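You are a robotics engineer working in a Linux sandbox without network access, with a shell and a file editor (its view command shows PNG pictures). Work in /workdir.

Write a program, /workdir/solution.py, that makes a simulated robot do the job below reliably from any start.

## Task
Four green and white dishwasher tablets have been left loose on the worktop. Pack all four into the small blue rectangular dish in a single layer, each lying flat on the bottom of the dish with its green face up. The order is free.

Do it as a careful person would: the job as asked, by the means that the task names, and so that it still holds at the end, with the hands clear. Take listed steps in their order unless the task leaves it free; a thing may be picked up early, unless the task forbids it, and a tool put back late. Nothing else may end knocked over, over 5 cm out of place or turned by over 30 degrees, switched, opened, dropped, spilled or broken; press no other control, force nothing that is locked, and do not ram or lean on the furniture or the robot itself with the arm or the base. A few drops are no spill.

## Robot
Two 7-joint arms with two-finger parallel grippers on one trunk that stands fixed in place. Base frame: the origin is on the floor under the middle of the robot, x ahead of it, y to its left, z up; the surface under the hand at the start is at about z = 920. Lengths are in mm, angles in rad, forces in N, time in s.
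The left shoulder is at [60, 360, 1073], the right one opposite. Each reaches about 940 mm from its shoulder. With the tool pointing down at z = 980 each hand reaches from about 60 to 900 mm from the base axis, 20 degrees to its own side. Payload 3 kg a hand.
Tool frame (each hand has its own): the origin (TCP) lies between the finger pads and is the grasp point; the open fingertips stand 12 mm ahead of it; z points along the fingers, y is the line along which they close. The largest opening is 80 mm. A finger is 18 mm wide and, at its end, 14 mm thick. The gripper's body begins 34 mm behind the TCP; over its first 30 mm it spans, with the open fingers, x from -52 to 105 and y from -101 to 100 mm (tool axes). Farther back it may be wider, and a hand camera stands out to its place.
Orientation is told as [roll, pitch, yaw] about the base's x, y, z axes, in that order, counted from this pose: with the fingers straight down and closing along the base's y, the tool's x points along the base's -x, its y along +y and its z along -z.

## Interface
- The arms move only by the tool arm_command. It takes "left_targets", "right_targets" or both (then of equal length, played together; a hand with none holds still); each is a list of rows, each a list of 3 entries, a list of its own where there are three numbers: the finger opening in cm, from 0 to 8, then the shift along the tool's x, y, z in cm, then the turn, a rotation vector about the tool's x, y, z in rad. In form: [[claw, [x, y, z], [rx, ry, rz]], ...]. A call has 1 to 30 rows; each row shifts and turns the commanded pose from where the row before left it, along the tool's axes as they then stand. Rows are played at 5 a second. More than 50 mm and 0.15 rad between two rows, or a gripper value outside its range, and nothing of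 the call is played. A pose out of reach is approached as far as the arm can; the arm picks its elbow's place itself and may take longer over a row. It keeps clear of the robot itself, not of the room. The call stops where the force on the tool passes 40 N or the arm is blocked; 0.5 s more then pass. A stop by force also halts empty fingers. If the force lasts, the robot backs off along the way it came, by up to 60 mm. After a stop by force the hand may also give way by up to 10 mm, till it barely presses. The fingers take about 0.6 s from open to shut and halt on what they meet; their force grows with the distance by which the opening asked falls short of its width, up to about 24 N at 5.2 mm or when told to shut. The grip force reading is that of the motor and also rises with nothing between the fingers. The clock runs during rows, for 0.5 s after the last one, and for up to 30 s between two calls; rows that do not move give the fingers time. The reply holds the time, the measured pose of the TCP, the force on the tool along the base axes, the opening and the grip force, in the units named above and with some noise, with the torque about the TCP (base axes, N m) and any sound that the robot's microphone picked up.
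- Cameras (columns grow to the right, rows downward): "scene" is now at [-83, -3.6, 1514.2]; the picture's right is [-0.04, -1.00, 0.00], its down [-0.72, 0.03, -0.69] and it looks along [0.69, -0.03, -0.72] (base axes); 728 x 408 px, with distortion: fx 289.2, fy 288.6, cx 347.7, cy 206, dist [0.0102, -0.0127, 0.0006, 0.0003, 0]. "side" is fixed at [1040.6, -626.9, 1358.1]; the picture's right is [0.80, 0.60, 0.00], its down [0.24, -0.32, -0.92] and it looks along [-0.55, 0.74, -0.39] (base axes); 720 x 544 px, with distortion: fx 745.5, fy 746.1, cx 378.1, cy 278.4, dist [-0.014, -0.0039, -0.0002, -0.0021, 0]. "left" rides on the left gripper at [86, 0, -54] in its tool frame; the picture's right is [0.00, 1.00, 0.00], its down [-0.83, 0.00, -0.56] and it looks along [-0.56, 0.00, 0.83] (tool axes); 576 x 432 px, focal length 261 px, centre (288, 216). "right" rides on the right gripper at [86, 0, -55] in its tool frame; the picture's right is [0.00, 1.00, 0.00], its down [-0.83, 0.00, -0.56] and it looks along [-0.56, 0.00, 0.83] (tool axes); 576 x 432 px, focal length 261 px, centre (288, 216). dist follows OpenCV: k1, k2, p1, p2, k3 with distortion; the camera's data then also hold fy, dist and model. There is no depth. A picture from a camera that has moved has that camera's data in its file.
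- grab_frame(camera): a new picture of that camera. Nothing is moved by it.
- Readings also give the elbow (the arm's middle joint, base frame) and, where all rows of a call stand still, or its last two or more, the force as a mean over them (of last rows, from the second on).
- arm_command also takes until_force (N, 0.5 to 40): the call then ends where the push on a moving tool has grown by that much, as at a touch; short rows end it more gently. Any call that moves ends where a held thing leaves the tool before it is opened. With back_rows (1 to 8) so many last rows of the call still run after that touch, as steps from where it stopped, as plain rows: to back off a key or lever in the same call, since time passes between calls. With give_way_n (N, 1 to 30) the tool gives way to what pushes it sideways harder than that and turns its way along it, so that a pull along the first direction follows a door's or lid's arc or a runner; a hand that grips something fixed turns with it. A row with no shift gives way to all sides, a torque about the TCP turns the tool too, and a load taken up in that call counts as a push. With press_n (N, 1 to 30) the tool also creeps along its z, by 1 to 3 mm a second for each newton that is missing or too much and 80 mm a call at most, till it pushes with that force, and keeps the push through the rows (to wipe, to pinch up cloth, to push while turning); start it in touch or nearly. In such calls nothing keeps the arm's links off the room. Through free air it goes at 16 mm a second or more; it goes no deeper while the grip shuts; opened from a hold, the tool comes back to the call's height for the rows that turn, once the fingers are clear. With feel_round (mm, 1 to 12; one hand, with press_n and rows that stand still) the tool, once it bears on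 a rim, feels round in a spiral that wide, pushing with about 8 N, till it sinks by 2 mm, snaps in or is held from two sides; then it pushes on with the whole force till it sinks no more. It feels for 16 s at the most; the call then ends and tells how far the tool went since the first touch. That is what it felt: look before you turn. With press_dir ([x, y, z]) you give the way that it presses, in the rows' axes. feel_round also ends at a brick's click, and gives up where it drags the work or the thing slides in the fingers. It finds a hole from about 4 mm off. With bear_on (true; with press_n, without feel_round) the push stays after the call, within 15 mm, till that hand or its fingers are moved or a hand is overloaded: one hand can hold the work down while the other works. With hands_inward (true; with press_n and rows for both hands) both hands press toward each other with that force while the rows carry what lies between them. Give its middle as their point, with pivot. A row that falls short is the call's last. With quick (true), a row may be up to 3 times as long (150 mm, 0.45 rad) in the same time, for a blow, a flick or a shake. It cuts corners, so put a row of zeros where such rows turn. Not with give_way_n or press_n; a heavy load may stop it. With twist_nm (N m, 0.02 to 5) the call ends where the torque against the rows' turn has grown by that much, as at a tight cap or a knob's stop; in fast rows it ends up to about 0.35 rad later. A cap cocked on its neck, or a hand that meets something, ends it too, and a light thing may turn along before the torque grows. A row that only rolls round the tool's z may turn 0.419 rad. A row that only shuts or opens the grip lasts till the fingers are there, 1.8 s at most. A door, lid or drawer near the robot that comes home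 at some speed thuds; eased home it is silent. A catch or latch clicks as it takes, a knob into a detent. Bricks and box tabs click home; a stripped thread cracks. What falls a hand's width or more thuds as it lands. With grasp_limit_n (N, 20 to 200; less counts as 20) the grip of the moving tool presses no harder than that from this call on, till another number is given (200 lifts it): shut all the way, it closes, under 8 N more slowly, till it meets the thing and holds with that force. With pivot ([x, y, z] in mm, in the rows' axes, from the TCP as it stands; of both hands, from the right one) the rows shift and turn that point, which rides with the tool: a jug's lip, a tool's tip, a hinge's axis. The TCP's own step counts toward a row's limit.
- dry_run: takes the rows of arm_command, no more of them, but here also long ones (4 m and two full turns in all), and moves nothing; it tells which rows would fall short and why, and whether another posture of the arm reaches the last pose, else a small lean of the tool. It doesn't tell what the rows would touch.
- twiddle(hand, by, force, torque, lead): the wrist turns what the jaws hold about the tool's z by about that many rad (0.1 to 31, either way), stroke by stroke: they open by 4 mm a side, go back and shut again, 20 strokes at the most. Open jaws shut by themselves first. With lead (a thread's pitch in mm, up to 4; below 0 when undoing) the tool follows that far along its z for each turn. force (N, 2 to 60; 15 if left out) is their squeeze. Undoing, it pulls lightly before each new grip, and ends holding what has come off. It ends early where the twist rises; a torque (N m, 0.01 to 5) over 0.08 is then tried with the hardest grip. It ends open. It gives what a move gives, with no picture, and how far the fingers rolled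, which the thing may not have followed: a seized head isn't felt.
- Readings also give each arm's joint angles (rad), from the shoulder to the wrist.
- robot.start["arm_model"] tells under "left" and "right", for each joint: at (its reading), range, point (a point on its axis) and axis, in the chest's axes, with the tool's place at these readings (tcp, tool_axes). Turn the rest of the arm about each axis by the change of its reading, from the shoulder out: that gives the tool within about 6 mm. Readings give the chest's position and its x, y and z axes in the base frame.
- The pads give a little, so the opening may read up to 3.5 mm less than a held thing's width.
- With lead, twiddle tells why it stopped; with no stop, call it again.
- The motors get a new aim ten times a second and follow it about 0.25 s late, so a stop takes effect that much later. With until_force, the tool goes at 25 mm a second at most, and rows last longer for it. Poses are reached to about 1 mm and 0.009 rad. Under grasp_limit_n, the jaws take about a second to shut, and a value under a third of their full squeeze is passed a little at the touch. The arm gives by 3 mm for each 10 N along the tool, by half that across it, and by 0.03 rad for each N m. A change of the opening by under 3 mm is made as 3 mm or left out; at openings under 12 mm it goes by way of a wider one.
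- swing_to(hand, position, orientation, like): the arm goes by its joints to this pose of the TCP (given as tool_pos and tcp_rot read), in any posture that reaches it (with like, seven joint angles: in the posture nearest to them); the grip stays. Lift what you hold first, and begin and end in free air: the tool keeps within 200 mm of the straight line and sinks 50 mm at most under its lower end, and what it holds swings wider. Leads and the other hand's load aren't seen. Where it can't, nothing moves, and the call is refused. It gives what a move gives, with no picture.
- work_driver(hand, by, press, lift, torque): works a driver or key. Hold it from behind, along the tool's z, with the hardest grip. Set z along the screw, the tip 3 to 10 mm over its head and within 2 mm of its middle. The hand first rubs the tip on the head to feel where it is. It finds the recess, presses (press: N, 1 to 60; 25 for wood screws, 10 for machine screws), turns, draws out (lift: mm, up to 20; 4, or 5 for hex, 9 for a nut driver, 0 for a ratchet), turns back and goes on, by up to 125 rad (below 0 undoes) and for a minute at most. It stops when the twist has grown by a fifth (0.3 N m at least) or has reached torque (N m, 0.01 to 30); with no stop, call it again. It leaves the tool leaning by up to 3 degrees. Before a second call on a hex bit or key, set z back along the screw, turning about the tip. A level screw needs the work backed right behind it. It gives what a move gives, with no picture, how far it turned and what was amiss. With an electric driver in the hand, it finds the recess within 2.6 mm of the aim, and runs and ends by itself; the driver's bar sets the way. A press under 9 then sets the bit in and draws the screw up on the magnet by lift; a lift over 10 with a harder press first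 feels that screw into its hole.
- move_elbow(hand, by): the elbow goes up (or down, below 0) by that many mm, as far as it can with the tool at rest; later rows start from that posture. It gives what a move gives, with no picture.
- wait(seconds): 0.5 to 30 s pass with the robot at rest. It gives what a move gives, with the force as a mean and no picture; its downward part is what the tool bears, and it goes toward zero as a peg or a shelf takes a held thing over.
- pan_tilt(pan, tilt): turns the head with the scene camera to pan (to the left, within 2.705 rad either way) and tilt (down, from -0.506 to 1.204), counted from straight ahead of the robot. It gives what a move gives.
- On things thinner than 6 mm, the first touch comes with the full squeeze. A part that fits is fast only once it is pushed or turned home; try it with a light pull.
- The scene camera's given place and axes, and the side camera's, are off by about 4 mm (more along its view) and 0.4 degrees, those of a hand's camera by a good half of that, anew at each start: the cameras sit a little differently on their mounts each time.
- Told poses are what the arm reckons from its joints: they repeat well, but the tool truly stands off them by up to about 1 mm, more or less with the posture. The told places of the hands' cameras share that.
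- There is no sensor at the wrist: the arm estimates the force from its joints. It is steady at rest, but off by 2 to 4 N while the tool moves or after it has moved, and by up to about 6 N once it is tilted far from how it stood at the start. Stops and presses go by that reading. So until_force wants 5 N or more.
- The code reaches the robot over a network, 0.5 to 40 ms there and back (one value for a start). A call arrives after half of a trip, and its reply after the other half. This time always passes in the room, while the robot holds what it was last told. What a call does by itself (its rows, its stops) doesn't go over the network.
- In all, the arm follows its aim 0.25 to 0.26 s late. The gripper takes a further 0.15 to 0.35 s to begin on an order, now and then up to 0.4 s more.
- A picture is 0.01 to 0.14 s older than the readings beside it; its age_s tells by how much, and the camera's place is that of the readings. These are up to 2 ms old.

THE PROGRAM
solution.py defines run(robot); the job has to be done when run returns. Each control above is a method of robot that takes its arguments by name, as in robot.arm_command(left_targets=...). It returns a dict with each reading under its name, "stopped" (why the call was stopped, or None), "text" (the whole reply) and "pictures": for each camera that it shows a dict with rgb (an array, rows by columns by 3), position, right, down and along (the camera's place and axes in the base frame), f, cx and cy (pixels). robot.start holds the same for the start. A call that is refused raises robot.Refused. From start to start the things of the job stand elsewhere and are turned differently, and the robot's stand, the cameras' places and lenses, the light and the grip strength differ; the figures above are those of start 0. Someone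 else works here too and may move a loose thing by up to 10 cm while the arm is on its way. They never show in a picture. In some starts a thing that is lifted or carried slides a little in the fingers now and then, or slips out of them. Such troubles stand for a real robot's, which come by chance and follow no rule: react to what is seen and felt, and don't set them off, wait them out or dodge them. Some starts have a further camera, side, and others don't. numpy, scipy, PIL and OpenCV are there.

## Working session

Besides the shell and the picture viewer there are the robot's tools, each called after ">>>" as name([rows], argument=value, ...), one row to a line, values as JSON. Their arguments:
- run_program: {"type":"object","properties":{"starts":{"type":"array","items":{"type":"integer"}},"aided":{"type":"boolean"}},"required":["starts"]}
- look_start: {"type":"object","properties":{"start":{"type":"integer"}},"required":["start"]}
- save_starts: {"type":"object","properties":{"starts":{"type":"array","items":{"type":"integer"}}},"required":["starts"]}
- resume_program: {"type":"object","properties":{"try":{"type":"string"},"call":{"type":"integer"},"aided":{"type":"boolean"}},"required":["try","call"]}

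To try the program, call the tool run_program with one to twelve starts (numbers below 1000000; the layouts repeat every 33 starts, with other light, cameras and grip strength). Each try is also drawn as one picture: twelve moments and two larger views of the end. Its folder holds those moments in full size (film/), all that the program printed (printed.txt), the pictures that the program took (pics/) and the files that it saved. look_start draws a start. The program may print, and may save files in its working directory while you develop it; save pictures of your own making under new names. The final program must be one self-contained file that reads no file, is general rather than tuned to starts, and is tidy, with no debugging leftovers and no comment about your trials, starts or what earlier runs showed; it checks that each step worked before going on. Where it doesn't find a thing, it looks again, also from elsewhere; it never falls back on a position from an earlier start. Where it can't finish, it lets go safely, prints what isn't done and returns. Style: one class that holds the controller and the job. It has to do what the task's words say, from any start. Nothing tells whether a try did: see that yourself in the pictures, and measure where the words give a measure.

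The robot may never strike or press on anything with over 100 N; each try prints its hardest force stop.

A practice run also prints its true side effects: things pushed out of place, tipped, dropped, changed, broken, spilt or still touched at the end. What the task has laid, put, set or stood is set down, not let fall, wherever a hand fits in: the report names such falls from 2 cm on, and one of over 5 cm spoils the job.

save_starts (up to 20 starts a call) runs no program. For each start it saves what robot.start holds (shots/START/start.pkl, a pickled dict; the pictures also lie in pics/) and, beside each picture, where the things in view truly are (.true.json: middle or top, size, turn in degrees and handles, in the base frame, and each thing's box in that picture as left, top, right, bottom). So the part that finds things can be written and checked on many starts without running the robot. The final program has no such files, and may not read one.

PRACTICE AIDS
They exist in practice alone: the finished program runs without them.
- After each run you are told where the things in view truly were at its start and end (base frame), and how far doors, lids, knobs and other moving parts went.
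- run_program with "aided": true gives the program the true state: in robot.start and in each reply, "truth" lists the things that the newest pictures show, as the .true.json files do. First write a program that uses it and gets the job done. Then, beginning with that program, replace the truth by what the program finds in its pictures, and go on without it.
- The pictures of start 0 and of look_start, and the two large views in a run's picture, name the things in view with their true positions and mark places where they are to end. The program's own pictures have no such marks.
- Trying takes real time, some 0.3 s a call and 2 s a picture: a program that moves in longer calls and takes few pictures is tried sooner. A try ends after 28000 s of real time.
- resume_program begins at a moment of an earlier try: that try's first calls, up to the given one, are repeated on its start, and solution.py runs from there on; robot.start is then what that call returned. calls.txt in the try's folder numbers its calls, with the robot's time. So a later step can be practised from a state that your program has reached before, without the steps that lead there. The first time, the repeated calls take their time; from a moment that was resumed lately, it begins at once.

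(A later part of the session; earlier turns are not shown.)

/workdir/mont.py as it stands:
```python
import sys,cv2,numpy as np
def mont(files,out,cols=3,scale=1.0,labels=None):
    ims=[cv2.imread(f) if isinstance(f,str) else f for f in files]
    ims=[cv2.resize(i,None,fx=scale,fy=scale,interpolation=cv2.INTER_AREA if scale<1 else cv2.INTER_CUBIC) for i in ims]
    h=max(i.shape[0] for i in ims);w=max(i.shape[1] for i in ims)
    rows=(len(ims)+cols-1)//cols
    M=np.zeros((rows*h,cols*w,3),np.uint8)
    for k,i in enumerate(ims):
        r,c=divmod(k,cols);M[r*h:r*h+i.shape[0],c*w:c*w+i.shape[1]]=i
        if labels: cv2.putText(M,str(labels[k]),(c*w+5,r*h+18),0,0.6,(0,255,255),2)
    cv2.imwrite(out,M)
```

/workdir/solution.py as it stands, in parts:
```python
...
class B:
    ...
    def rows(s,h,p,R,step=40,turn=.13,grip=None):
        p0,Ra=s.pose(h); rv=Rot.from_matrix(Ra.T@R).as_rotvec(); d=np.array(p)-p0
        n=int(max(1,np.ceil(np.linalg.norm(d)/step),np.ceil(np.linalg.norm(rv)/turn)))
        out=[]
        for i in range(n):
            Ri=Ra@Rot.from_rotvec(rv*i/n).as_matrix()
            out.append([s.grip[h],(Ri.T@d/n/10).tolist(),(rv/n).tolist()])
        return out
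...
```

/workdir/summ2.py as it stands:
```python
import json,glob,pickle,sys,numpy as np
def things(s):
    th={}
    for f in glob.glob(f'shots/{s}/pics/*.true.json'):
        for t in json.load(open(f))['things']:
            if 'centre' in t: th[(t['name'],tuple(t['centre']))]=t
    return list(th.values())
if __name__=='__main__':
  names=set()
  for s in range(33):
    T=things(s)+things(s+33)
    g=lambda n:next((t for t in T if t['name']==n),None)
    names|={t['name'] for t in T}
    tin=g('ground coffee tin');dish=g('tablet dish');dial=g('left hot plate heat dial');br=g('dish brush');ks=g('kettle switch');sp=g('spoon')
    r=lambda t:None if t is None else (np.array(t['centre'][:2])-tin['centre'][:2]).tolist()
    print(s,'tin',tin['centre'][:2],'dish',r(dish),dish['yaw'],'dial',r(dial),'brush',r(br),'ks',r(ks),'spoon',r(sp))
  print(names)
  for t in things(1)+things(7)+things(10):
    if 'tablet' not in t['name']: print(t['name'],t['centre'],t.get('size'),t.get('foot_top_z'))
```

View /tmp/a.png

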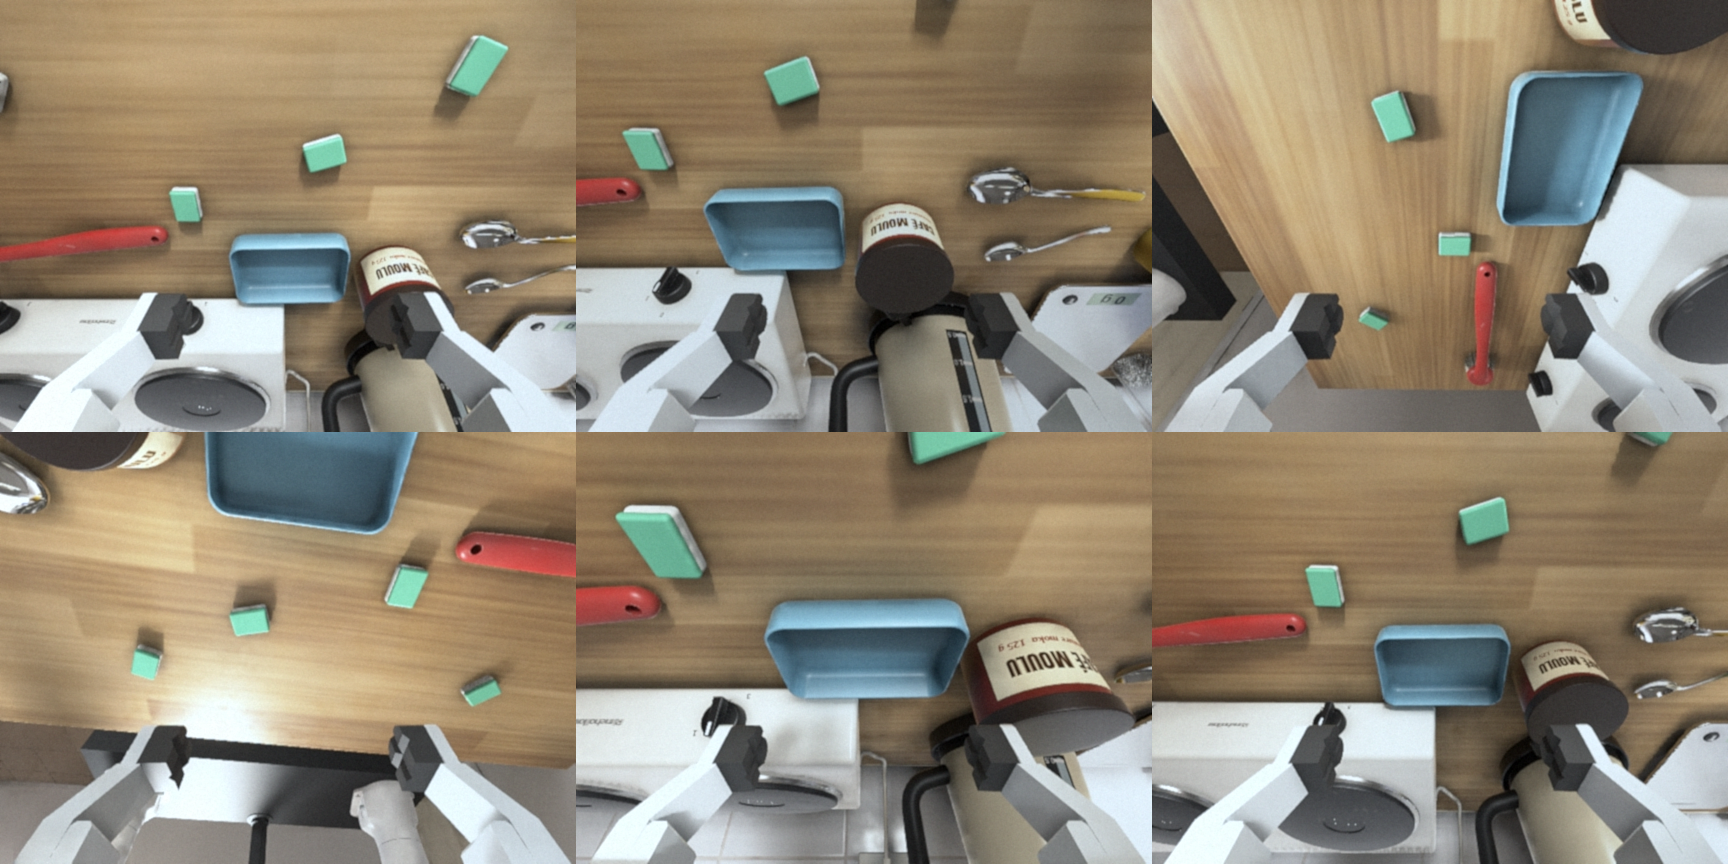

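View /tmp/b.png

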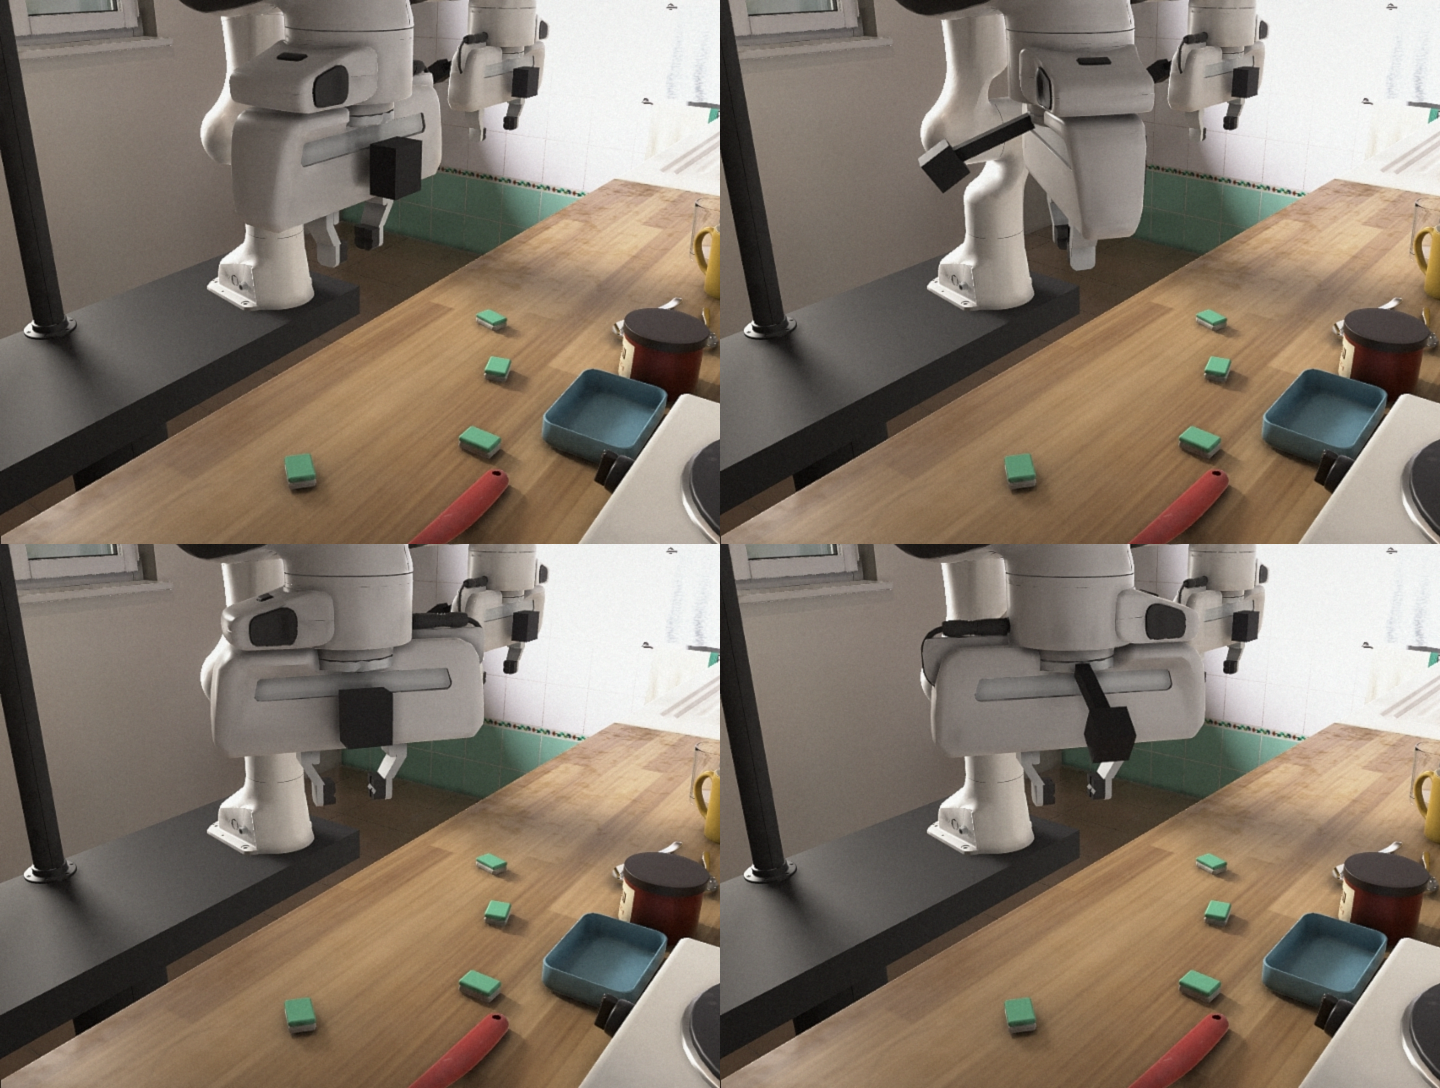

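```bash
cd /workdir; cat > dev/ov.py <<'E'
import pickle,glob,numpy as np,cv2,sys
from scipy.spatial.transform import Rotation as Rot
R0=np.diag([-1.,1.,-1.])
def proj(c,P):
    P=np.asarray(P,float)-c['position']
    x,y,z=P@c['right'],P@c['down'],P@c['along']
    x=x/z;y=y/z
    if 'dist' in c:
        k1,k2,p1,p2,k3=c['dist'];r=x*x+y*y;f=1+k1*r+k2*r*r
        x,y=x*f+2*p1*x*y+p2*(r+2*x*x),y*f+p1*(r+2*y*y)+2*p2*x*y
    return np.stack([c['cx']+c['f']*x,c['cy']+c.get('fy',c['f'])*y],-1)
def box(lo,hi):
    V=np.array([[x,y,z] for x in (lo[0],hi[0]) for y in (lo[1],hi[1]) for z in (lo[2],hi[2])],float)
    return [(V[i],V[j]) for i in range(8) for j in range(i) if bin(i^j).count('1')==1]
def draw(im,c,segs,col,S,off=(0,0)):
    for a,b in segs:
        u=(proj(c,[a,b])-off+0.5)*S-0.5
        cv2.line(im,tuple(np.round(u[0]*16).astype(int)),tuple(np.round(u[1]*16).astype(int)),col,1,cv2.LINE_AA,4)
E
python3 - <<'E'
import sys;sys.path.insert(0,'dev')
from ov import *
from mont import mont
seen={}
for f in sorted(glob.glob('runs/003_start0/snap*.pkl')):
    r=pickle.load(open(f,'rb'))
    for t in r['truth']:
        if 'size' in t: seen[t['name']]=t
for k,t in seen.items(): print(k,t.get('centre'),t['size'],t['yaw'],t.get('foot_top_z'))
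print([k for k in r])
out=[]
for n in (11,12):
    r=pickle.load(open(f'runs/003_start0/snap{n:03d}_side.pkl','rb'));c=r['pictures']['side']
    p=np.array(r['right_tool_pos']);R=Rot.from_euler('xyz',r['right_tcp_rot']).as_matrix()@R0
    S=3;off=(180,50);im=cv2.resize(c['rgb'][50:290,180:500,::-1],None,fx=S,fy=S,interpolation=cv2.INTER_CUBIC)
    im=np.clip(255*(im/255.)**0.6,0,255).astype(np.uint8)
    T=lambda segs:[(p+R@a,p+R@b) for a,b in segs]
    draw(im,c,T(box((-20,-101,-64),(20,100,-34))),(0,0,255),S,off)
    draw(im,c,T(box((-52,-17,-85),(-30,17,-45))),(0,255,0),S,off)
    draw(im,c,T(box((-9,15,-6),(9,29,12))),(255,0,0),S,off)
    draw(im,c,T(box((-9,-29,-6),(9,-15,12))),(255,0,0),S,off)
    draw(im,c,T(box((-10,-41,-34),(10,41,-26))),(255,255,0),S,off)
    Rc=np.array([[0,1,0],[-.826,0,-.564],[-.564,0,.826]]).T
    draw(im,c,T([(np.array([86,0,-55])+Rc@a,np.array([86,0,-55])+Rc@b) for a,b in box((-13,-13,-26),(13,13,0))]),(0,255,255),S,off)
    out.append(im)
mont(out,'/tmp/a.png',2)
E
```

```text
dishwasher tablet [645.0, -211.0, 927.0] [35.0, 25.0, 13.0] -41.0 [920.0, 933.0]
tablet dish [840.0, 33.0, 934.0] [130.0, 90.0, 28.0] -89.0 [920.0, 948.0]
coffee tin lid [855.0, 155.0, 988.0] [91.0, 89.0, 11.0] -90.0 [982.0, 993.0]
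ground coffee tin [855.0, 155.0, 955.0] [84.0, 84.0, 70.0] -90.0 [920.0, 990.0]
spoon [798.0, 310.0, 929.0] [189.0, 39.0, 18.0] -97.0 [920.0, 938.0]
dish brush [800.0, -230.0, 940.0] [250.0, 50.0, 39.0] -88.0 [920.0, 959.0]
teaspoon [865.0, 325.0, 927.0] [140.0, 29.0, 14.0] -76.0 [920.0, 934.0]
kettle [1040.0, 181.0, 1034.0] [219.0, 156.0, 196.0] -90.0 [936.0, 1132.0]
kettle base [1040.0, 213.0, 931.0] [179.0, 179.0, 23.0] -90.0 [920.0, 943.0]
hot plate [1035.0, -205.0, 962.0] [460.0, 271.0, 85.0] -90.0 [920.0, 1005.0]
mug [848.0, 475.0, 967.0] [116.0, 78.0, 95.0] 155.0 [920.0, 1015.0]
tumbler [805.0, 595.0, 966.0] [80.0, 78.0, 92.0] -90.0 [920.0, 1012.0]
['stopped', 'text', 'taken', 'truth', 'pictures']Traceback (most recent call last):
  File "<stdin>", line 14, in <module>
KeyError: 'right_tool_pos'
```

View /tmp/a.png

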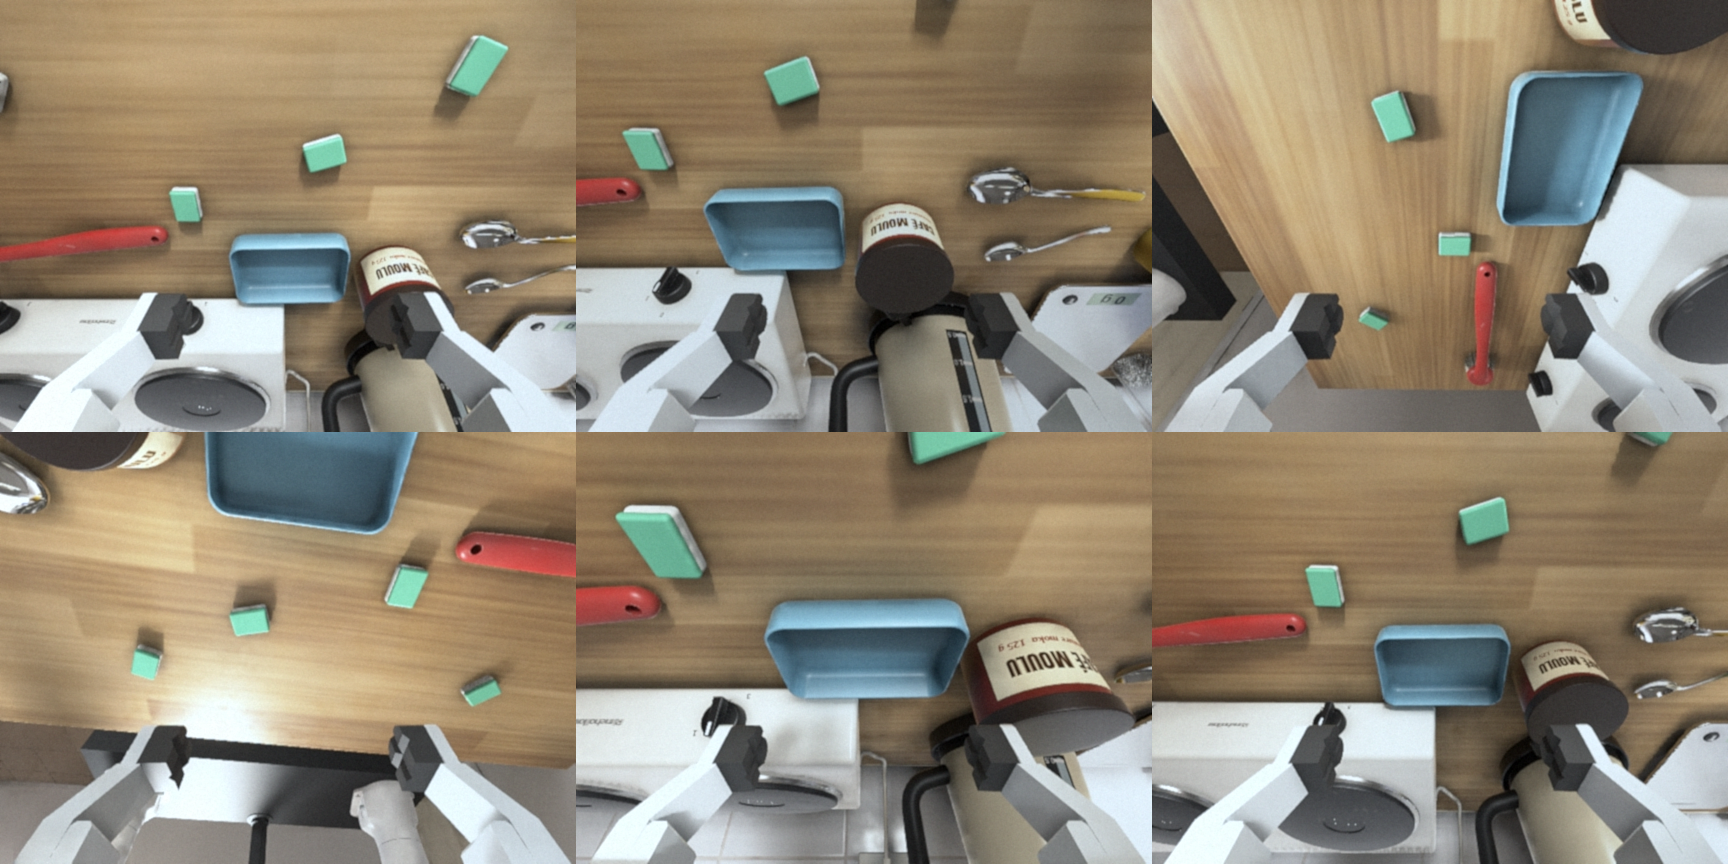

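```bash
cd /workdir; python3 - <<'E'
import sys;sys.path.insert(0,'dev')
from ov import *
from mont import mont
out=[]
for n,p,y in ((11,[700.5,-199.2,1159.8],.93),(12,[699.9,-199.9,1159.8],-.64)):
    r=pickle.load(open(f'runs/003_start0/snap{n:03d}_side.pkl','rb'));c=r['pictures']['side']
    p=np.array(p);R=Rot.from_euler('z',y).as_matrix()@R0
    S=3;off=(180,70);im=cv2.resize(c['rgb'][70:290,180:500,::-1],None,fx=S,fy=S,interpolation=cv2.INTER_CUBIC)
    im=np.clip(255*(im/255.)**0.6,0,255).astype(np.uint8)
    T=lambda segs:[(p+R@a,p+R@b) for a,b in segs]
    draw(im,c,T(box((-20,-101,-64),(20,100,-34))),(0,0,255),S,off)
    draw(im,c,T(box((-52,-17,-85),(-30,17,-45))),(0,255,0),S,off)
    draw(im,c,T(box((-9,15,-6),(9,29,12))),(255,0,0),S,off)
    draw(im,c,T(box((-9,-29,-6),(9,-15,12))),(255,0,0),S,off)
    draw(im,c,T(box((-10,-41,-34),(10,41,-26))),(255,255,0),S,off)
    Rc=np.array([[0,1,0],[-.826,0,-.564],[-.564,0,.826]]).T
    draw(im,c,T([(np.array([86,0,-55])+Rc@a,np.array([86,0,-55])+Rc@b) for a,b in box((-13,-13,-26),(13,13,0))]),(0,255,255),S,off)
    out.append(im)
mont(out,'/tmp/b.png',2)
E
```

```text
(no output)
```

View /tmp/b.png

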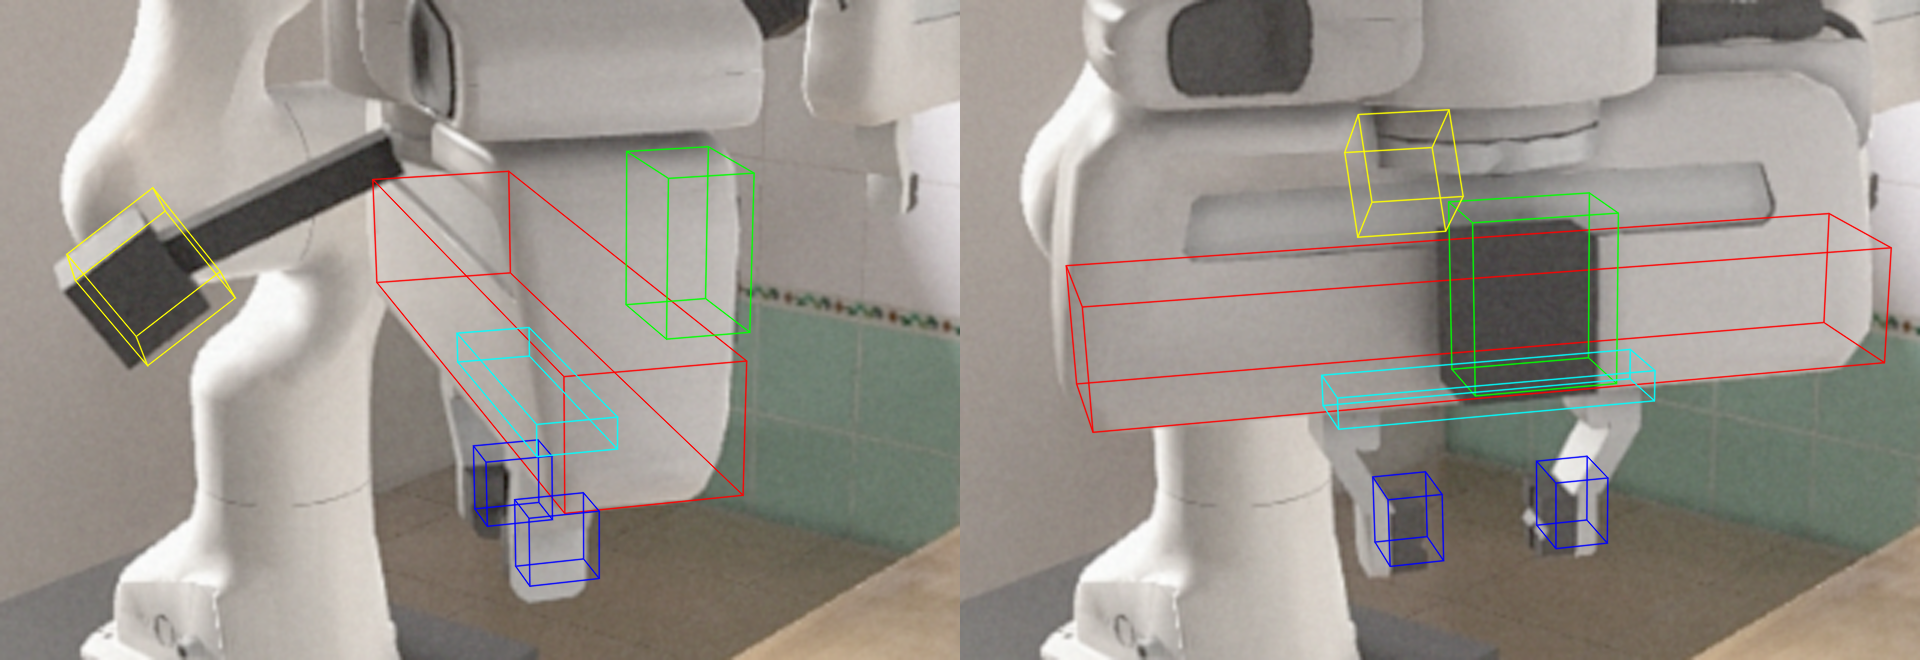

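```bash
cd /workdir; cat > dev/feas.py <<'E'
import sys;sys.path.insert(0,'.')
import numpy as np
from summ2 import things
from scipy.spatial.transform import Rotation as Rot
R0=np.diag([-1.,1.,-1.])
def ori(yaw,pitch=0.): return Rot.from_euler('z',yaw).as_matrix()@Rot.from_euler('y',-pitch).as_matrix()@R0
def boxpts(lo,hi,st=12):
    g=[np.linspace(a,b,max(2,int(np.ceil((b-a)/st))+1)) for a,b in zip(lo,hi)]
    P=np.stack(np.meshgrid(*g,indexing='ij'),-1).reshape(-1,3)
    return P[((P==lo)|(P==hi)).sum(1)>=2]
Rc=np.array([[0,1,0],[-.826,0,-.564],[-.564,0,.826]]).T
HAND=np.vstack([boxpts((-20,-101,-50),(20,101,-34)),boxpts((-28,-103,-100),(28,103,-60),20),boxpts((-52,-17,-85),(-30,17,-45)),np.array([86,0,-55])+boxpts((-13,-13,-26),(13,13,0))@Rc.T])
def dbox(P,lo,hi):
    return np.linalg.norm(np.maximum(np.maximum(np.array(lo)-P,P-np.array(hi)),0),axis=-1)
def dcyl(P,c,r,top):
    return np.hypot(np.maximum(np.linalg.norm(P[...,:2]-c,axis=-1)-r,0),np.maximum(P[...,2]-top,0))
def clear(P,tin):
    x,y=tin
    return np.minimum.reduce([dcyl(P,tin,46,993),dbox(P,(x+47,y-590,0),(x+300,y-130,1000)),dbox(P,(x+29,y-262,0),(x+50,y-228,980)),dcyl(P,(x+185,y+58),85,1160),dbox(P,(x+78,y-15,0),(x+120,y+15,965))]).min(-1)
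def stretch(p,R,side):
    S=np.array([60,360*side,1073.]);z=R[:,2]
    d=p-207*z-S; a=d@z; r=np.linalg.norm(d-a[...,None]*z,axis=-1)
    return np.hypot(a,r-88)
def layout(s):
    T=things(s)+things(s+33);g=lambda n:next((t for t in T if t['name']==n),None)
    tin=g('ground coffee tin')
    tin=np.array(tin['centre'][:2]) if tin else np.array(g('dish brush')['centre'][:2])+[55,385]
    d=g('tablet dish')
    return tin,np.array(d['centre'][:2]),np.radians(d['yaw'])
def best(xy,close,tin,pitches=(0,10,20,25),lim=708):
    out=np.full(len(xy),-1.)
    for yaw in (close-np.pi/2,close+np.pi/2):
        for th in sorted({*pitches,*[-p for p in pitches]}):
            R=ori(yaw,np.radians(th));z=924+3+12*np.cos(np.radians(th))+9*abs(np.sin(np.radians(th)))
            p=np.c_[xy,np.full(len(xy),z)]
            ok=np.minimum(stretch(p+[0,0,30],R,1),stretch(p+[0,0,30],R,-1))<lim
            H=HAND@R.T
            if not ok.any(): continue
            c=np.where(ok,clear(p[:,None]+H,tin),-1)
            out=np.maximum(out,c)
    return out
PAT={'A':(np.array([[-44.5,0],[-15,0],[15,0],[44.5,0]]),np.pi/2),'B':(np.array([[u,v] for u in(-23,23) for v in(-20,20)]),0)}
def pat(tin,c,a,name,**k):
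    uv,ps=PAT[name];Rm=np.array([[np.cos(a),-np.sin(a)],[np.sin(a),np.cos(a)]])
    return best(c+uv@Rm.T,a+ps,tin,**k).min()
if __name__=='__main__':
  for s in range(33):
    tin,c,a=layout(s)
    r=[pat(tin,c,a,n,pitches=p) for p in ((0,),(0,10,20,25)) for n in 'AB']
    mv=''
    if max(r)<10:
        res=[(max(pat(tin,c+38*np.array([np.cos(t),np.sin(t)]),a+np.radians(da),n,pitches=(0,10,20)) for n in 'AB'),round(np.degrees(t)),da) for t in np.radians(np.arange(150,290,20)) for da in (-20,0,20)]
        mv=(max(res),max(x for x in res if x[2]==0))
    print(s,c,c-tin,round(np.degrees(a)),np.round(r),mv)
E
python3 dev/feas.py | sed 's/np.float64//g'
```

```text
0 [840.  33.] [ -15. -122.] -89 [-1. -1. -1. -1.] (((11.625097585793375), 190, 20), ((0.0), 230, 0))
1 [701.  68.] [ -54. -137.] 70 [0. 0. 0. 0.] (((35.42269461446392), 190, 20), ((28.030463564045924), 170, 0))
2 [632. -40.] [-123. -145.] -42 [41. 44. 43. 47.] 
3 [750.  72.] [ -55. -133.] -14 [-1.  0.  0.  0.] (((31.823905360118996), 250, 0), ((31.823905360118996), 250, 0))
4 [715.  20.] [ -40. -135.] -90 [0. 0. 0. 0.] (((38.48556042707368), 190, 20), ((21.42269461446392), 190, 0))
5 [701.  56.] [ -54. -149.] -134 [0. 0. 0. 0.] (((37.44999659484397), 150, -20), ((29.879733685595056), 190, 0))
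6 [729.  66.] [ -76. -139.] -163 [ 4.  0. 20.  5.] 
7 [785.  83.] [ -20. -122.] 87 [-1. -1.  0.  0.] (((19.615263547213033), 190, 20), ((4.229349724048689), 170, 0))
8 [613.  67.] [-142. -138.] -79 [27. 70. 42. 91.] 
9 [715.  20.] [ -40. -135.] -90 [0. 0. 0. 0.] (((38.48556042707368), 190, 20), ((21.42269461446392), 190, 0))
10 [684.  26.] [-121. -129.] 26 [37.  1. 59. 11.] 
11 [727.  64.] [ -78. -141.] 159 [12.  0. 12.  1.] 
12 [683. -38.] [ -72. -143.] -104 [ 9.  0. 11.  0.] 
13 [770.  61.] [ -35. -144.] -109 [ 0. -1.  0.  0.] (((15.893957292984403), 190, 20), ((13.83605743448081), 250, 0))
14 [715. -30.] [ -40. -135.] -90 [0. 0. 0. 0.] (((38.48556042707368), 190, 20), ((21.42269461446392), 190, 0))
15 [724.  66.] [ -81. -139.] 62 [ 7.  0. 16.  0.] 
16 [682. -39.] [-123. -144.] -21 [31. 35. 33. 46.] 
17 [701.   4.] [-104. -151.] -109 [33.  7. 40. 12.] 
18 [715.  20.] [ -40. -135.] -90 [0. 0. 0. 0.] (((38.48556042707368), 190, 20), ((21.42269461446392), 190, 0))
19 [765. -30.] [ -40. -135.] -90 [ 0. -1.  0.  0.] (((38.48556042707368), 190, 20), ((21.42269461446392), 190, 0))
20 [703.  20.] [-152. -135.] -92 [35. 55. 57. 79.] 
21 [715.  20.] [ -40. -135.] -90 [0. 0. 0. 0.] (((38.48556042707368), 190, 20), ((21.42269461446392), 190, 0))
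22 [780.  44.] [ -75. -111.] 1 [-1. -1.  0.  0.] (((49.81999629188239), 210, 20), ((33.127855014371676), 190, 0))
23 [743.  29.] [ -62. -126.] -96 [1. 0. 7. 0.] (((54.160764562903154), 210, 20), ((42.43374930150851), 190, 0))
24 [715. -30.] [ -40. -135.] -90 [0. 0. 0. 0.] (((38.48556042707368), 190, 20), ((21.42269461446392), 190, 0))
25 [765.  70.] [ -40. -135.] -90 [ 0. -1.  0.  0.] (((38.48556042707368), 190, 20), ((21.42269461446392), 190, 0))
26 [689.  66.] [-116. -139.] -3 [11. 37. 29. 37.] 
27 [732.  31.] [ -73. -124.] 170 [-1.  0.  0.  0.] (((36.155624865500975), 190, -20), ((31.91794985380861), 170, 0))
28 [745.  25.] [ -60. -130.] 89 [ 4. -1.  5.  0.] (((55.85353044728377), 210, 20), ((40.81406195804611), 190, 0))
29 [802.   7.] [ -53. -148.] -69 [-1. -1. -1. 15.] 
30 [715. -30.] [ -40. -135.] -90 [0. 0. 0. 0.] (((38.48556042707368), 190, 20), ((21.42269461446392), 190, 0))
31 [724.  12.] [ -81. -143.] -114 [11.  0. 16.  0.] 
32 [758.  13.] [ -47. -142.] -19 [-1. -1.  2.  0.] (((36.14404885543748), 230, 0), ((36.14404885543748), 230, 0))
```

```bash
cd /workdir; cat > dev/feas2.py <<'E'
import sys;sys.path.insert(0,'.');sys.path.insert(0,'dev')
from feas import *
import time
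def wall(uv,ps,hl,hw):
    e=np.stack([np.cos(ps),np.sin(ps)],-1);n=np.stack([-e[:,1],e[:,0]],-1)
    m=np.full(len(uv),1e9)
    for a in(-1,1):
        for b in(-1,1):
            q=np.abs(uv+a*hl[:,None]*e+b*hw[:,None]*n)-[62-10,42-10]
            m=np.minimum(m,10-np.linalg.norm(np.maximum(q,0),axis=1)-np.minimum(q.max(1),0))
    return m
def sep(c1,p1,h1,c2,p2,h2):
    d=c2-c1;D=p2-p1;co=np.abs(np.cos(D));si=np.abs(np.sin(D))
    out=None
    for p,ha,hb in((p1,h1,h2),(p2,h2,h1)):
        a=np.abs(d[...,0]*np.cos(p)+d[...,1]*np.sin(p))-ha[...,0]-hb[...,0]*co-hb[...,1]*si
        b=np.abs(-d[...,0]*np.sin(p)+d[...,1]*np.cos(p))-ha[...,1]-hb[...,0]*si-hb[...,1]*co
        m=np.maximum(a,b);out=m if out is None else np.maximum(out,m)
    return out
def solve(s,need=7,pitches=(0,12,24),shift=(0,0)):
    tin,c,a=layout(s);c=c+shift
    Rm=np.array([[np.cos(a),-np.sin(a)],[np.sin(a),np.cos(a)]])
    uv0=np.array([[u,v] for u in np.arange(-46,47,2.) for v in np.arange(-26,27,2.)])
    C=[]
    for ps in np.radians(np.arange(0,180,10)):
        for w,l in((25,35),(35,25)):
            N=len(uv0);P=np.full(N,ps)
            m=np.minimum(wall(uv0,P,np.full(N,w/2),np.full(N,l/2)),wall(uv0,P,np.full(N,w/2+17.),np.full(N,10.)))
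            k=m>1
            if not k.any(): continue
            cl=best(c+uv0[k]@Rm.T,a+ps,tin,pitches=pitches)
            C.append(np.c_[uv0[k],P[k],np.full(k.sum(),w),np.full(k.sum(),l),m[k],cl][cl>=need])
    C=np.vstack(C)
    if len(C)<4: return None,0
    rng=np.random.default_rng(0)
    T=C[:,3:5]/2;F=np.c_[C[:,3]/2+16,np.full(len(C),10.)]
    def rel(i,later):
        tt=sep(C[i,:2],C[i,2],T[i],C[:,:2],C[:,2],T)
        f=sep(C[i,:2],C[i,2],T[i],C[:,:2],C[:,2],F) if later else sep(C[i,:2],C[i,2],F[i],C[:,:2],C[:,2],T)
        return np.minimum(tt,f)
    bestv=(-99,None)
    for tr in range(150):
        idx=list(rng.integers(len(C),size=4))
        for it in range(7):
            for k in range(4):
                M=np.stack([C[:,5]]+[rel(idx[j],k>j) for j in range(4) if j!=k])
                sc=np.exp(-M/ (3 if it<3 else 1.)).sum(0);idx[k]=sc.argmin()
        v=min([C[i,5] for i in idx]+[rel(idx[j],True)[idx[k]] for k in range(4) for j in range(k)])
        if v>bestv[0]: bestv=(v,C[idx])
    return bestv,len(C)
if __name__=='__main__':
  for s in map(int,sys.argv[1:]):
    t=time.time();b,n=solve(s)
    if b is None: print(s,'none');continue
    print(s,n,round(b[0],1),round(time.time()-t),[(int(r[0]),int(r[1]),int(round(np.degrees(r[2]))),int(r[3])) for r in b[1]],flush=True)
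E
(python3 dev/feas2.py 0 1 3 4 5 7 13 > /tmp/f1 & python3 dev/feas2.py 19 22 23 25 27 28 29 32 2 > /tmp/f2; wait); cat /tmp/f1 /tmp/f2
```

```text
0 1278 -3.9 6 [(-26, -2, 30, 25), (30, 8, 10, 25), (4, 4, 120, 35), (24, -24, 10, 35)]
1 10229 6.0 32 [(-8, -16, 0, 25), (-6, 22, 0, 35), (34, -2, 70, 25), (-42, 0, 90, 35)]
3 9472 6.0 30 [(-10, 16, 0, 25), (-6, -22, 0, 35), (-42, 0, 90, 35), (32, 4, 120, 25)]
4 7650 4.5 24 [(28, 20, 0, 25), (28, -20, 0, 25), (-8, 0, 100, 35), (-40, 0, 100, 35)]
5 11360 6.3 32 [(4, 16, 0, 35), (2, -20, 0, 35), (-38, 0, 80, 35), (42, 0, 90, 35)]
7 2931 3.0 12 [(-20, 26, 0, 35), (10, -6, 30, 25), (46, -2, 90, 35), (-30, -12, 140, 25)]
13 6991 2.7 20 [(-32, 8, 130, 25), (30, -12, 140, 25), (-8, -8, 40, 35), (22, 26, 0, 35)]
19 7021 4.6 22 [(0, -24, 0, 35), (-10, 16, 20, 25), (30, 2, 120, 35), (-40, 0, 100, 35)]
22 9942 6.3 32 [(-2, -22, 0, 35), (-4, 16, 0, 25), (36, 0, 100, 35), (-42, 0, 90, 35)]
23 10735 6.2 32 [(-2, 16, 10, 35), (2, -20, 0, 35), (42, 0, 90, 35), (-40, 0, 100, 35)]
25 7147 4.5 22 [(28, -20, 0, 25), (28, 20, 0, 25), (-8, 0, 100, 35), (-40, 0, 100, 35)]
27 12062 6.2 33 [(8, -18, 0, 25), (4, 20, 0, 35), (-34, 0, 110, 35), (42, 0, 90, 35)]
28 10765 6.2 29 [(2, -16, 10, 35), (0, 20, 0, 35), (-40, 0, 100, 35), (42, 0, 90, 35)]
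29 10030 5.3 24 [(-4, 16, 0, 25), (-4, -22, 0, 35), (36, 4, 110, 25), (-40, 0, 80, 35)]
32 8116 6.0 23 [(-4, -20, 170, 35), (-2, 14, 160, 35), (40, 0, 100, 35), (-42, 0, 90, 35)]
2 15500 7.5 39 [(0, 18, 0, 35), (0, -18, 0, 35), (-42, 0, 90, 35), (42, 0, 90, 35)]
```

```bash
cd /workdir; cat > dev/col.py <<'E'
import sys;sys.path.insert(0,'.');sys.path.insert(0,'dev')
from ov import *
from feas import layout
from summ2 import things
import collections
S=collections.defaultdict(list)
rng=np.random.default_rng(0)
for s in range(40):
    d=pickle.load(open(f'shots/{s}/start.pkl','rb'));T=things(s);tin,c,a=layout(s%33 if s%33<7 else s)
    for cam in('left','right'):
        p=d['pictures'][cam];im=cv2.GaussianBlur(p['rgb'],(0,0),1)
        hsv=cv2.cvtColor(im.astype(np.float32)/255,cv2.COLOR_RGB2HSV)
        def add(n,P):
            for u in proj(p,P):
                x,y=int(round(u[0])),int(round(u[1]))
                if 0<=x<576 and 0<=y<432 and (y<280 or 205<x<375 and y<420): S[n].append([*hsv[y,x],s])
        add('tab',[[*t['centre'][:2],933] for t in T if t['name']=='dishwasher tablet'])
        add('dish',[[c[0]+dx,c[1]+dy,940] for dx in(-25,0,25) for dy in(-25,0,25)])
        add('lid',[[tin[0]+dx,tin[1]+dy,993] for dx in(-25,0,25) for dy in(-25,0,25)])
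        add('plate',[[tin[0]+55,tin[1]-dy,975] for dy in(150,180,200,300,330,360)])
        add('kettle',[[tin[0]+115,tin[1]+58+dy,z] for dy in(-25,35) for z in(990,1030)])
        W=np.c_[tin[0]+rng.uniform(-330,-90,300),tin[1]+rng.uniform(-450,250,300),np.full(300,920)]
        k=np.all([np.hypot(*(W[:,:2]-t['centre'][:2]).T)>(45 if t['name']=='dishwasher tablet' else 0) for t in T],0)&(np.hypot(*(W[:,:2]-c).T)>110)
        add('wood',W[k])
for n,v in S.items():
    v=np.array(v);v[:,0]=(v[:,0]+60)%360-60
    print(n,len(v))
    for i,nm in enumerate('HSV'): print('   ',nm,np.round(np.percentile(v[:,i],[0,0.5,2,10,50,90,98,99.5,100]),2))
E
python3 dev/col.py
```

```text
tab 230
    H [138.16 138.28 138.75 141.08 149.62 157.14 163.28 164.42 169.46]
    S [0.29 0.29 0.3  0.32 0.36 0.4  0.42 0.42 0.42]
    V [0.48 0.51 0.57 0.65 0.79 0.91 1.   1.   1.  ]
dish 570
    H [185.63 187.32 188.67 192.24 198.   202.81 204.63 205.18 205.71]
    S [0.13 0.18 0.22 0.25 0.31 0.38 0.42 0.44 0.45]
    V [0.23 0.31 0.32 0.41 0.57 0.77 0.86 0.96 0.99]
lid 311
    H [-40.   -32.7    0.     9.23  20.    26.67 212.   260.   280.  ]
    S [0.05 0.05 0.06 0.1  0.21 0.3  0.36 0.37 0.38]
    V [0.15 0.16 0.16 0.19 0.24 0.31 0.36 0.45 0.49]
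kettle 153
    H [  0.    22.43  30.55  34.03  39.57  60.    70.   110.   110.  ]
    S [0.   0.   0.02 0.07 0.17 0.26 0.28 0.31 0.32]
    V [0.52 0.53 0.56 0.72 0.89 1.   1.   1.   1.  ]
wood 11025
    H [24.41 26.2  27.12 28.89 31.76 35.17 36.72 37.65 53.33]
    S [0.24 0.28 0.31 0.36 0.42 0.48 0.5  0.52 0.54]
    V [0.31 0.39 0.45 0.52 0.66 0.83 0.93 0.98 1.  ]
plate 134
    H [  0.     0.     0.     0.    48.   193.5  228.65 240.   240.  ]
    S [0.   0.   0.   0.   0.02 0.07 0.1  0.1  0.1 ]
    V [0.87 0.88 0.88 0.91 0.99 1.   1.   1.   1.  ]
```

```bash
cd /workdir; cat > dev/base.py <<'E'
import time, pickle
import numpy as np, cv2
from scipy.spatial.transform import Rotation as Rot
R0=np.diag([-1.,1.,-1.])
SIDE={'left':1,'right':-1}
def ori(yaw,pitch=0.):
    return Rot.from_euler('z',yaw).as_matrix()@Rot.from_euler('y',-pitch).as_matrix()@R0
def stretch(p,R,side):
    S=np.array([60,360*side,1073.]);z=R[:,2]
    d=p-207*z-S; a=d@z; r=np.linalg.norm(d-a[...,None]*z,axis=-1)
    return np.hypot(a,r-88)
class B:
    def __init__(s,robot):
        s.r=robot; s.st=robot.start; s.grip={'left':8,'right':8}; s.n=0
        s.cmd={h:s.pose(h) for h in SIDE}; s.at={h:np.r_[s.cmd[h][0],0,0] for h in SIDE}
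    def pose(s,h):
        return np.array(s.st[h+'_tool_pos'],float), Rot.from_euler('xyz',s.st[h+'_tcp_rot']).as_matrix()@R0
    def go(s,h,goal,grip=None,step=40,still=1,**k):
        if grip is not None: s.grip[h]=grip
        goal=np.array(goal,float);a=s.at[h];d=goal-a
        n=int(max(1,np.ceil(np.linalg.norm(d[:3])/step),np.ceil(np.linalg.norm(d[3:])/.13)))
        p,R=s.cmd[h];rows=[]
        for i in list(range(1,n+1))+[n]*still:
            g=a+d*i/n;Q=ori(*g[3:])
            rows.append([s.grip[h],(R.T@(g[:3]-p)/10).tolist(),Rot.from_matrix(R.T@Q).as_rotvec().tolist()]);p,R=g[:3],Q
        for i in range(0,len(rows),30):
            s.st=s.r.arm_command(**{h+'_targets':rows[i:i+30]},**k)
        q,Q=s.pose(h);s.cmd[h]=(p,R);s.at[h]=goal
        print(h,'go',np.round(goal,2),'err',np.round(q-p,1),np.round(Rot.from_matrix(Q@R.T).as_rotvec(),3),s.st['stopped'],'t',s.st['time'],'F',s.st[h+'_force'],'w',s.st[h+'_grip_width'],s.st[h+'_finger_force'],'q',np.round(s.st[h+'_joint angles'],2))
        if s.st['stopped'] or np.linalg.norm(q-p)>6: s.cmd[h]=(q,Q);s.at[h][:3]=q;print(s.st['text'][:300])
        return s.st
    def snap(s,c,tag=''):
        r=s.r.grab_frame(camera=c); s.n+=1
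        r['st']={k:v for k,v in s.st.items() if k not in('pictures','truth')}
        pickle.dump(r,open(f'snap{s.n:03d}_{c}{tag}.pkl','wb'))
        return r
E
cat dev/base.py > solution.py; cat >> solution.py <<'E'
def view(h,cam,yaw,pitch):
    R=ori(yaw,pitch);p=np.array(cam,float)-R@[86,0,-54]
    S=np.array([60,360*SIDE[h]])
    while stretch(p,R,SIDE[h])>700:
        d=p[:2]-S;p[:2]-=3*d/np.linalg.norm(d)
    return [*p,yaw,pitch]
def run(robot):
    b=B(robot)
    pickle.dump(robot.start,open('start.pkl','wb'))
    T=[t for t in robot.start['truth'] if t['name']=='tablet dish' and 'centre' in t]
    D=np.array(T[0]['centre'][:2]) if T else np.array([715,20])
    b.go('right',[430,-330,1120,0,0]);b.snap('right')
    for off,z,yaw,pitch in (((-110,60),1150,-.3,0),((-10,110),1150,-1.7,0),((60,70),1180,-3.3,-.42),((-40,20),1180,-3.3,-.42)):
        b.go('left',view('left',[*(D+off),z],yaw,pitch));b.snap('left')
    b.go('left',[430,330,1120,0,0]);b.snap('left')
    for off,z,yaw,pitch in (((-110,-40),1150,.3,0),((10,-80),1150,1.7,0),((70,-30),1180,3.3,-.42)):
        b.go('right',view('right',[*(D+off),z],yaw,pitch));b.snap('right')
    b.go('right',[430,-330,1120,0,0])
E
```

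```text
(no output)
```

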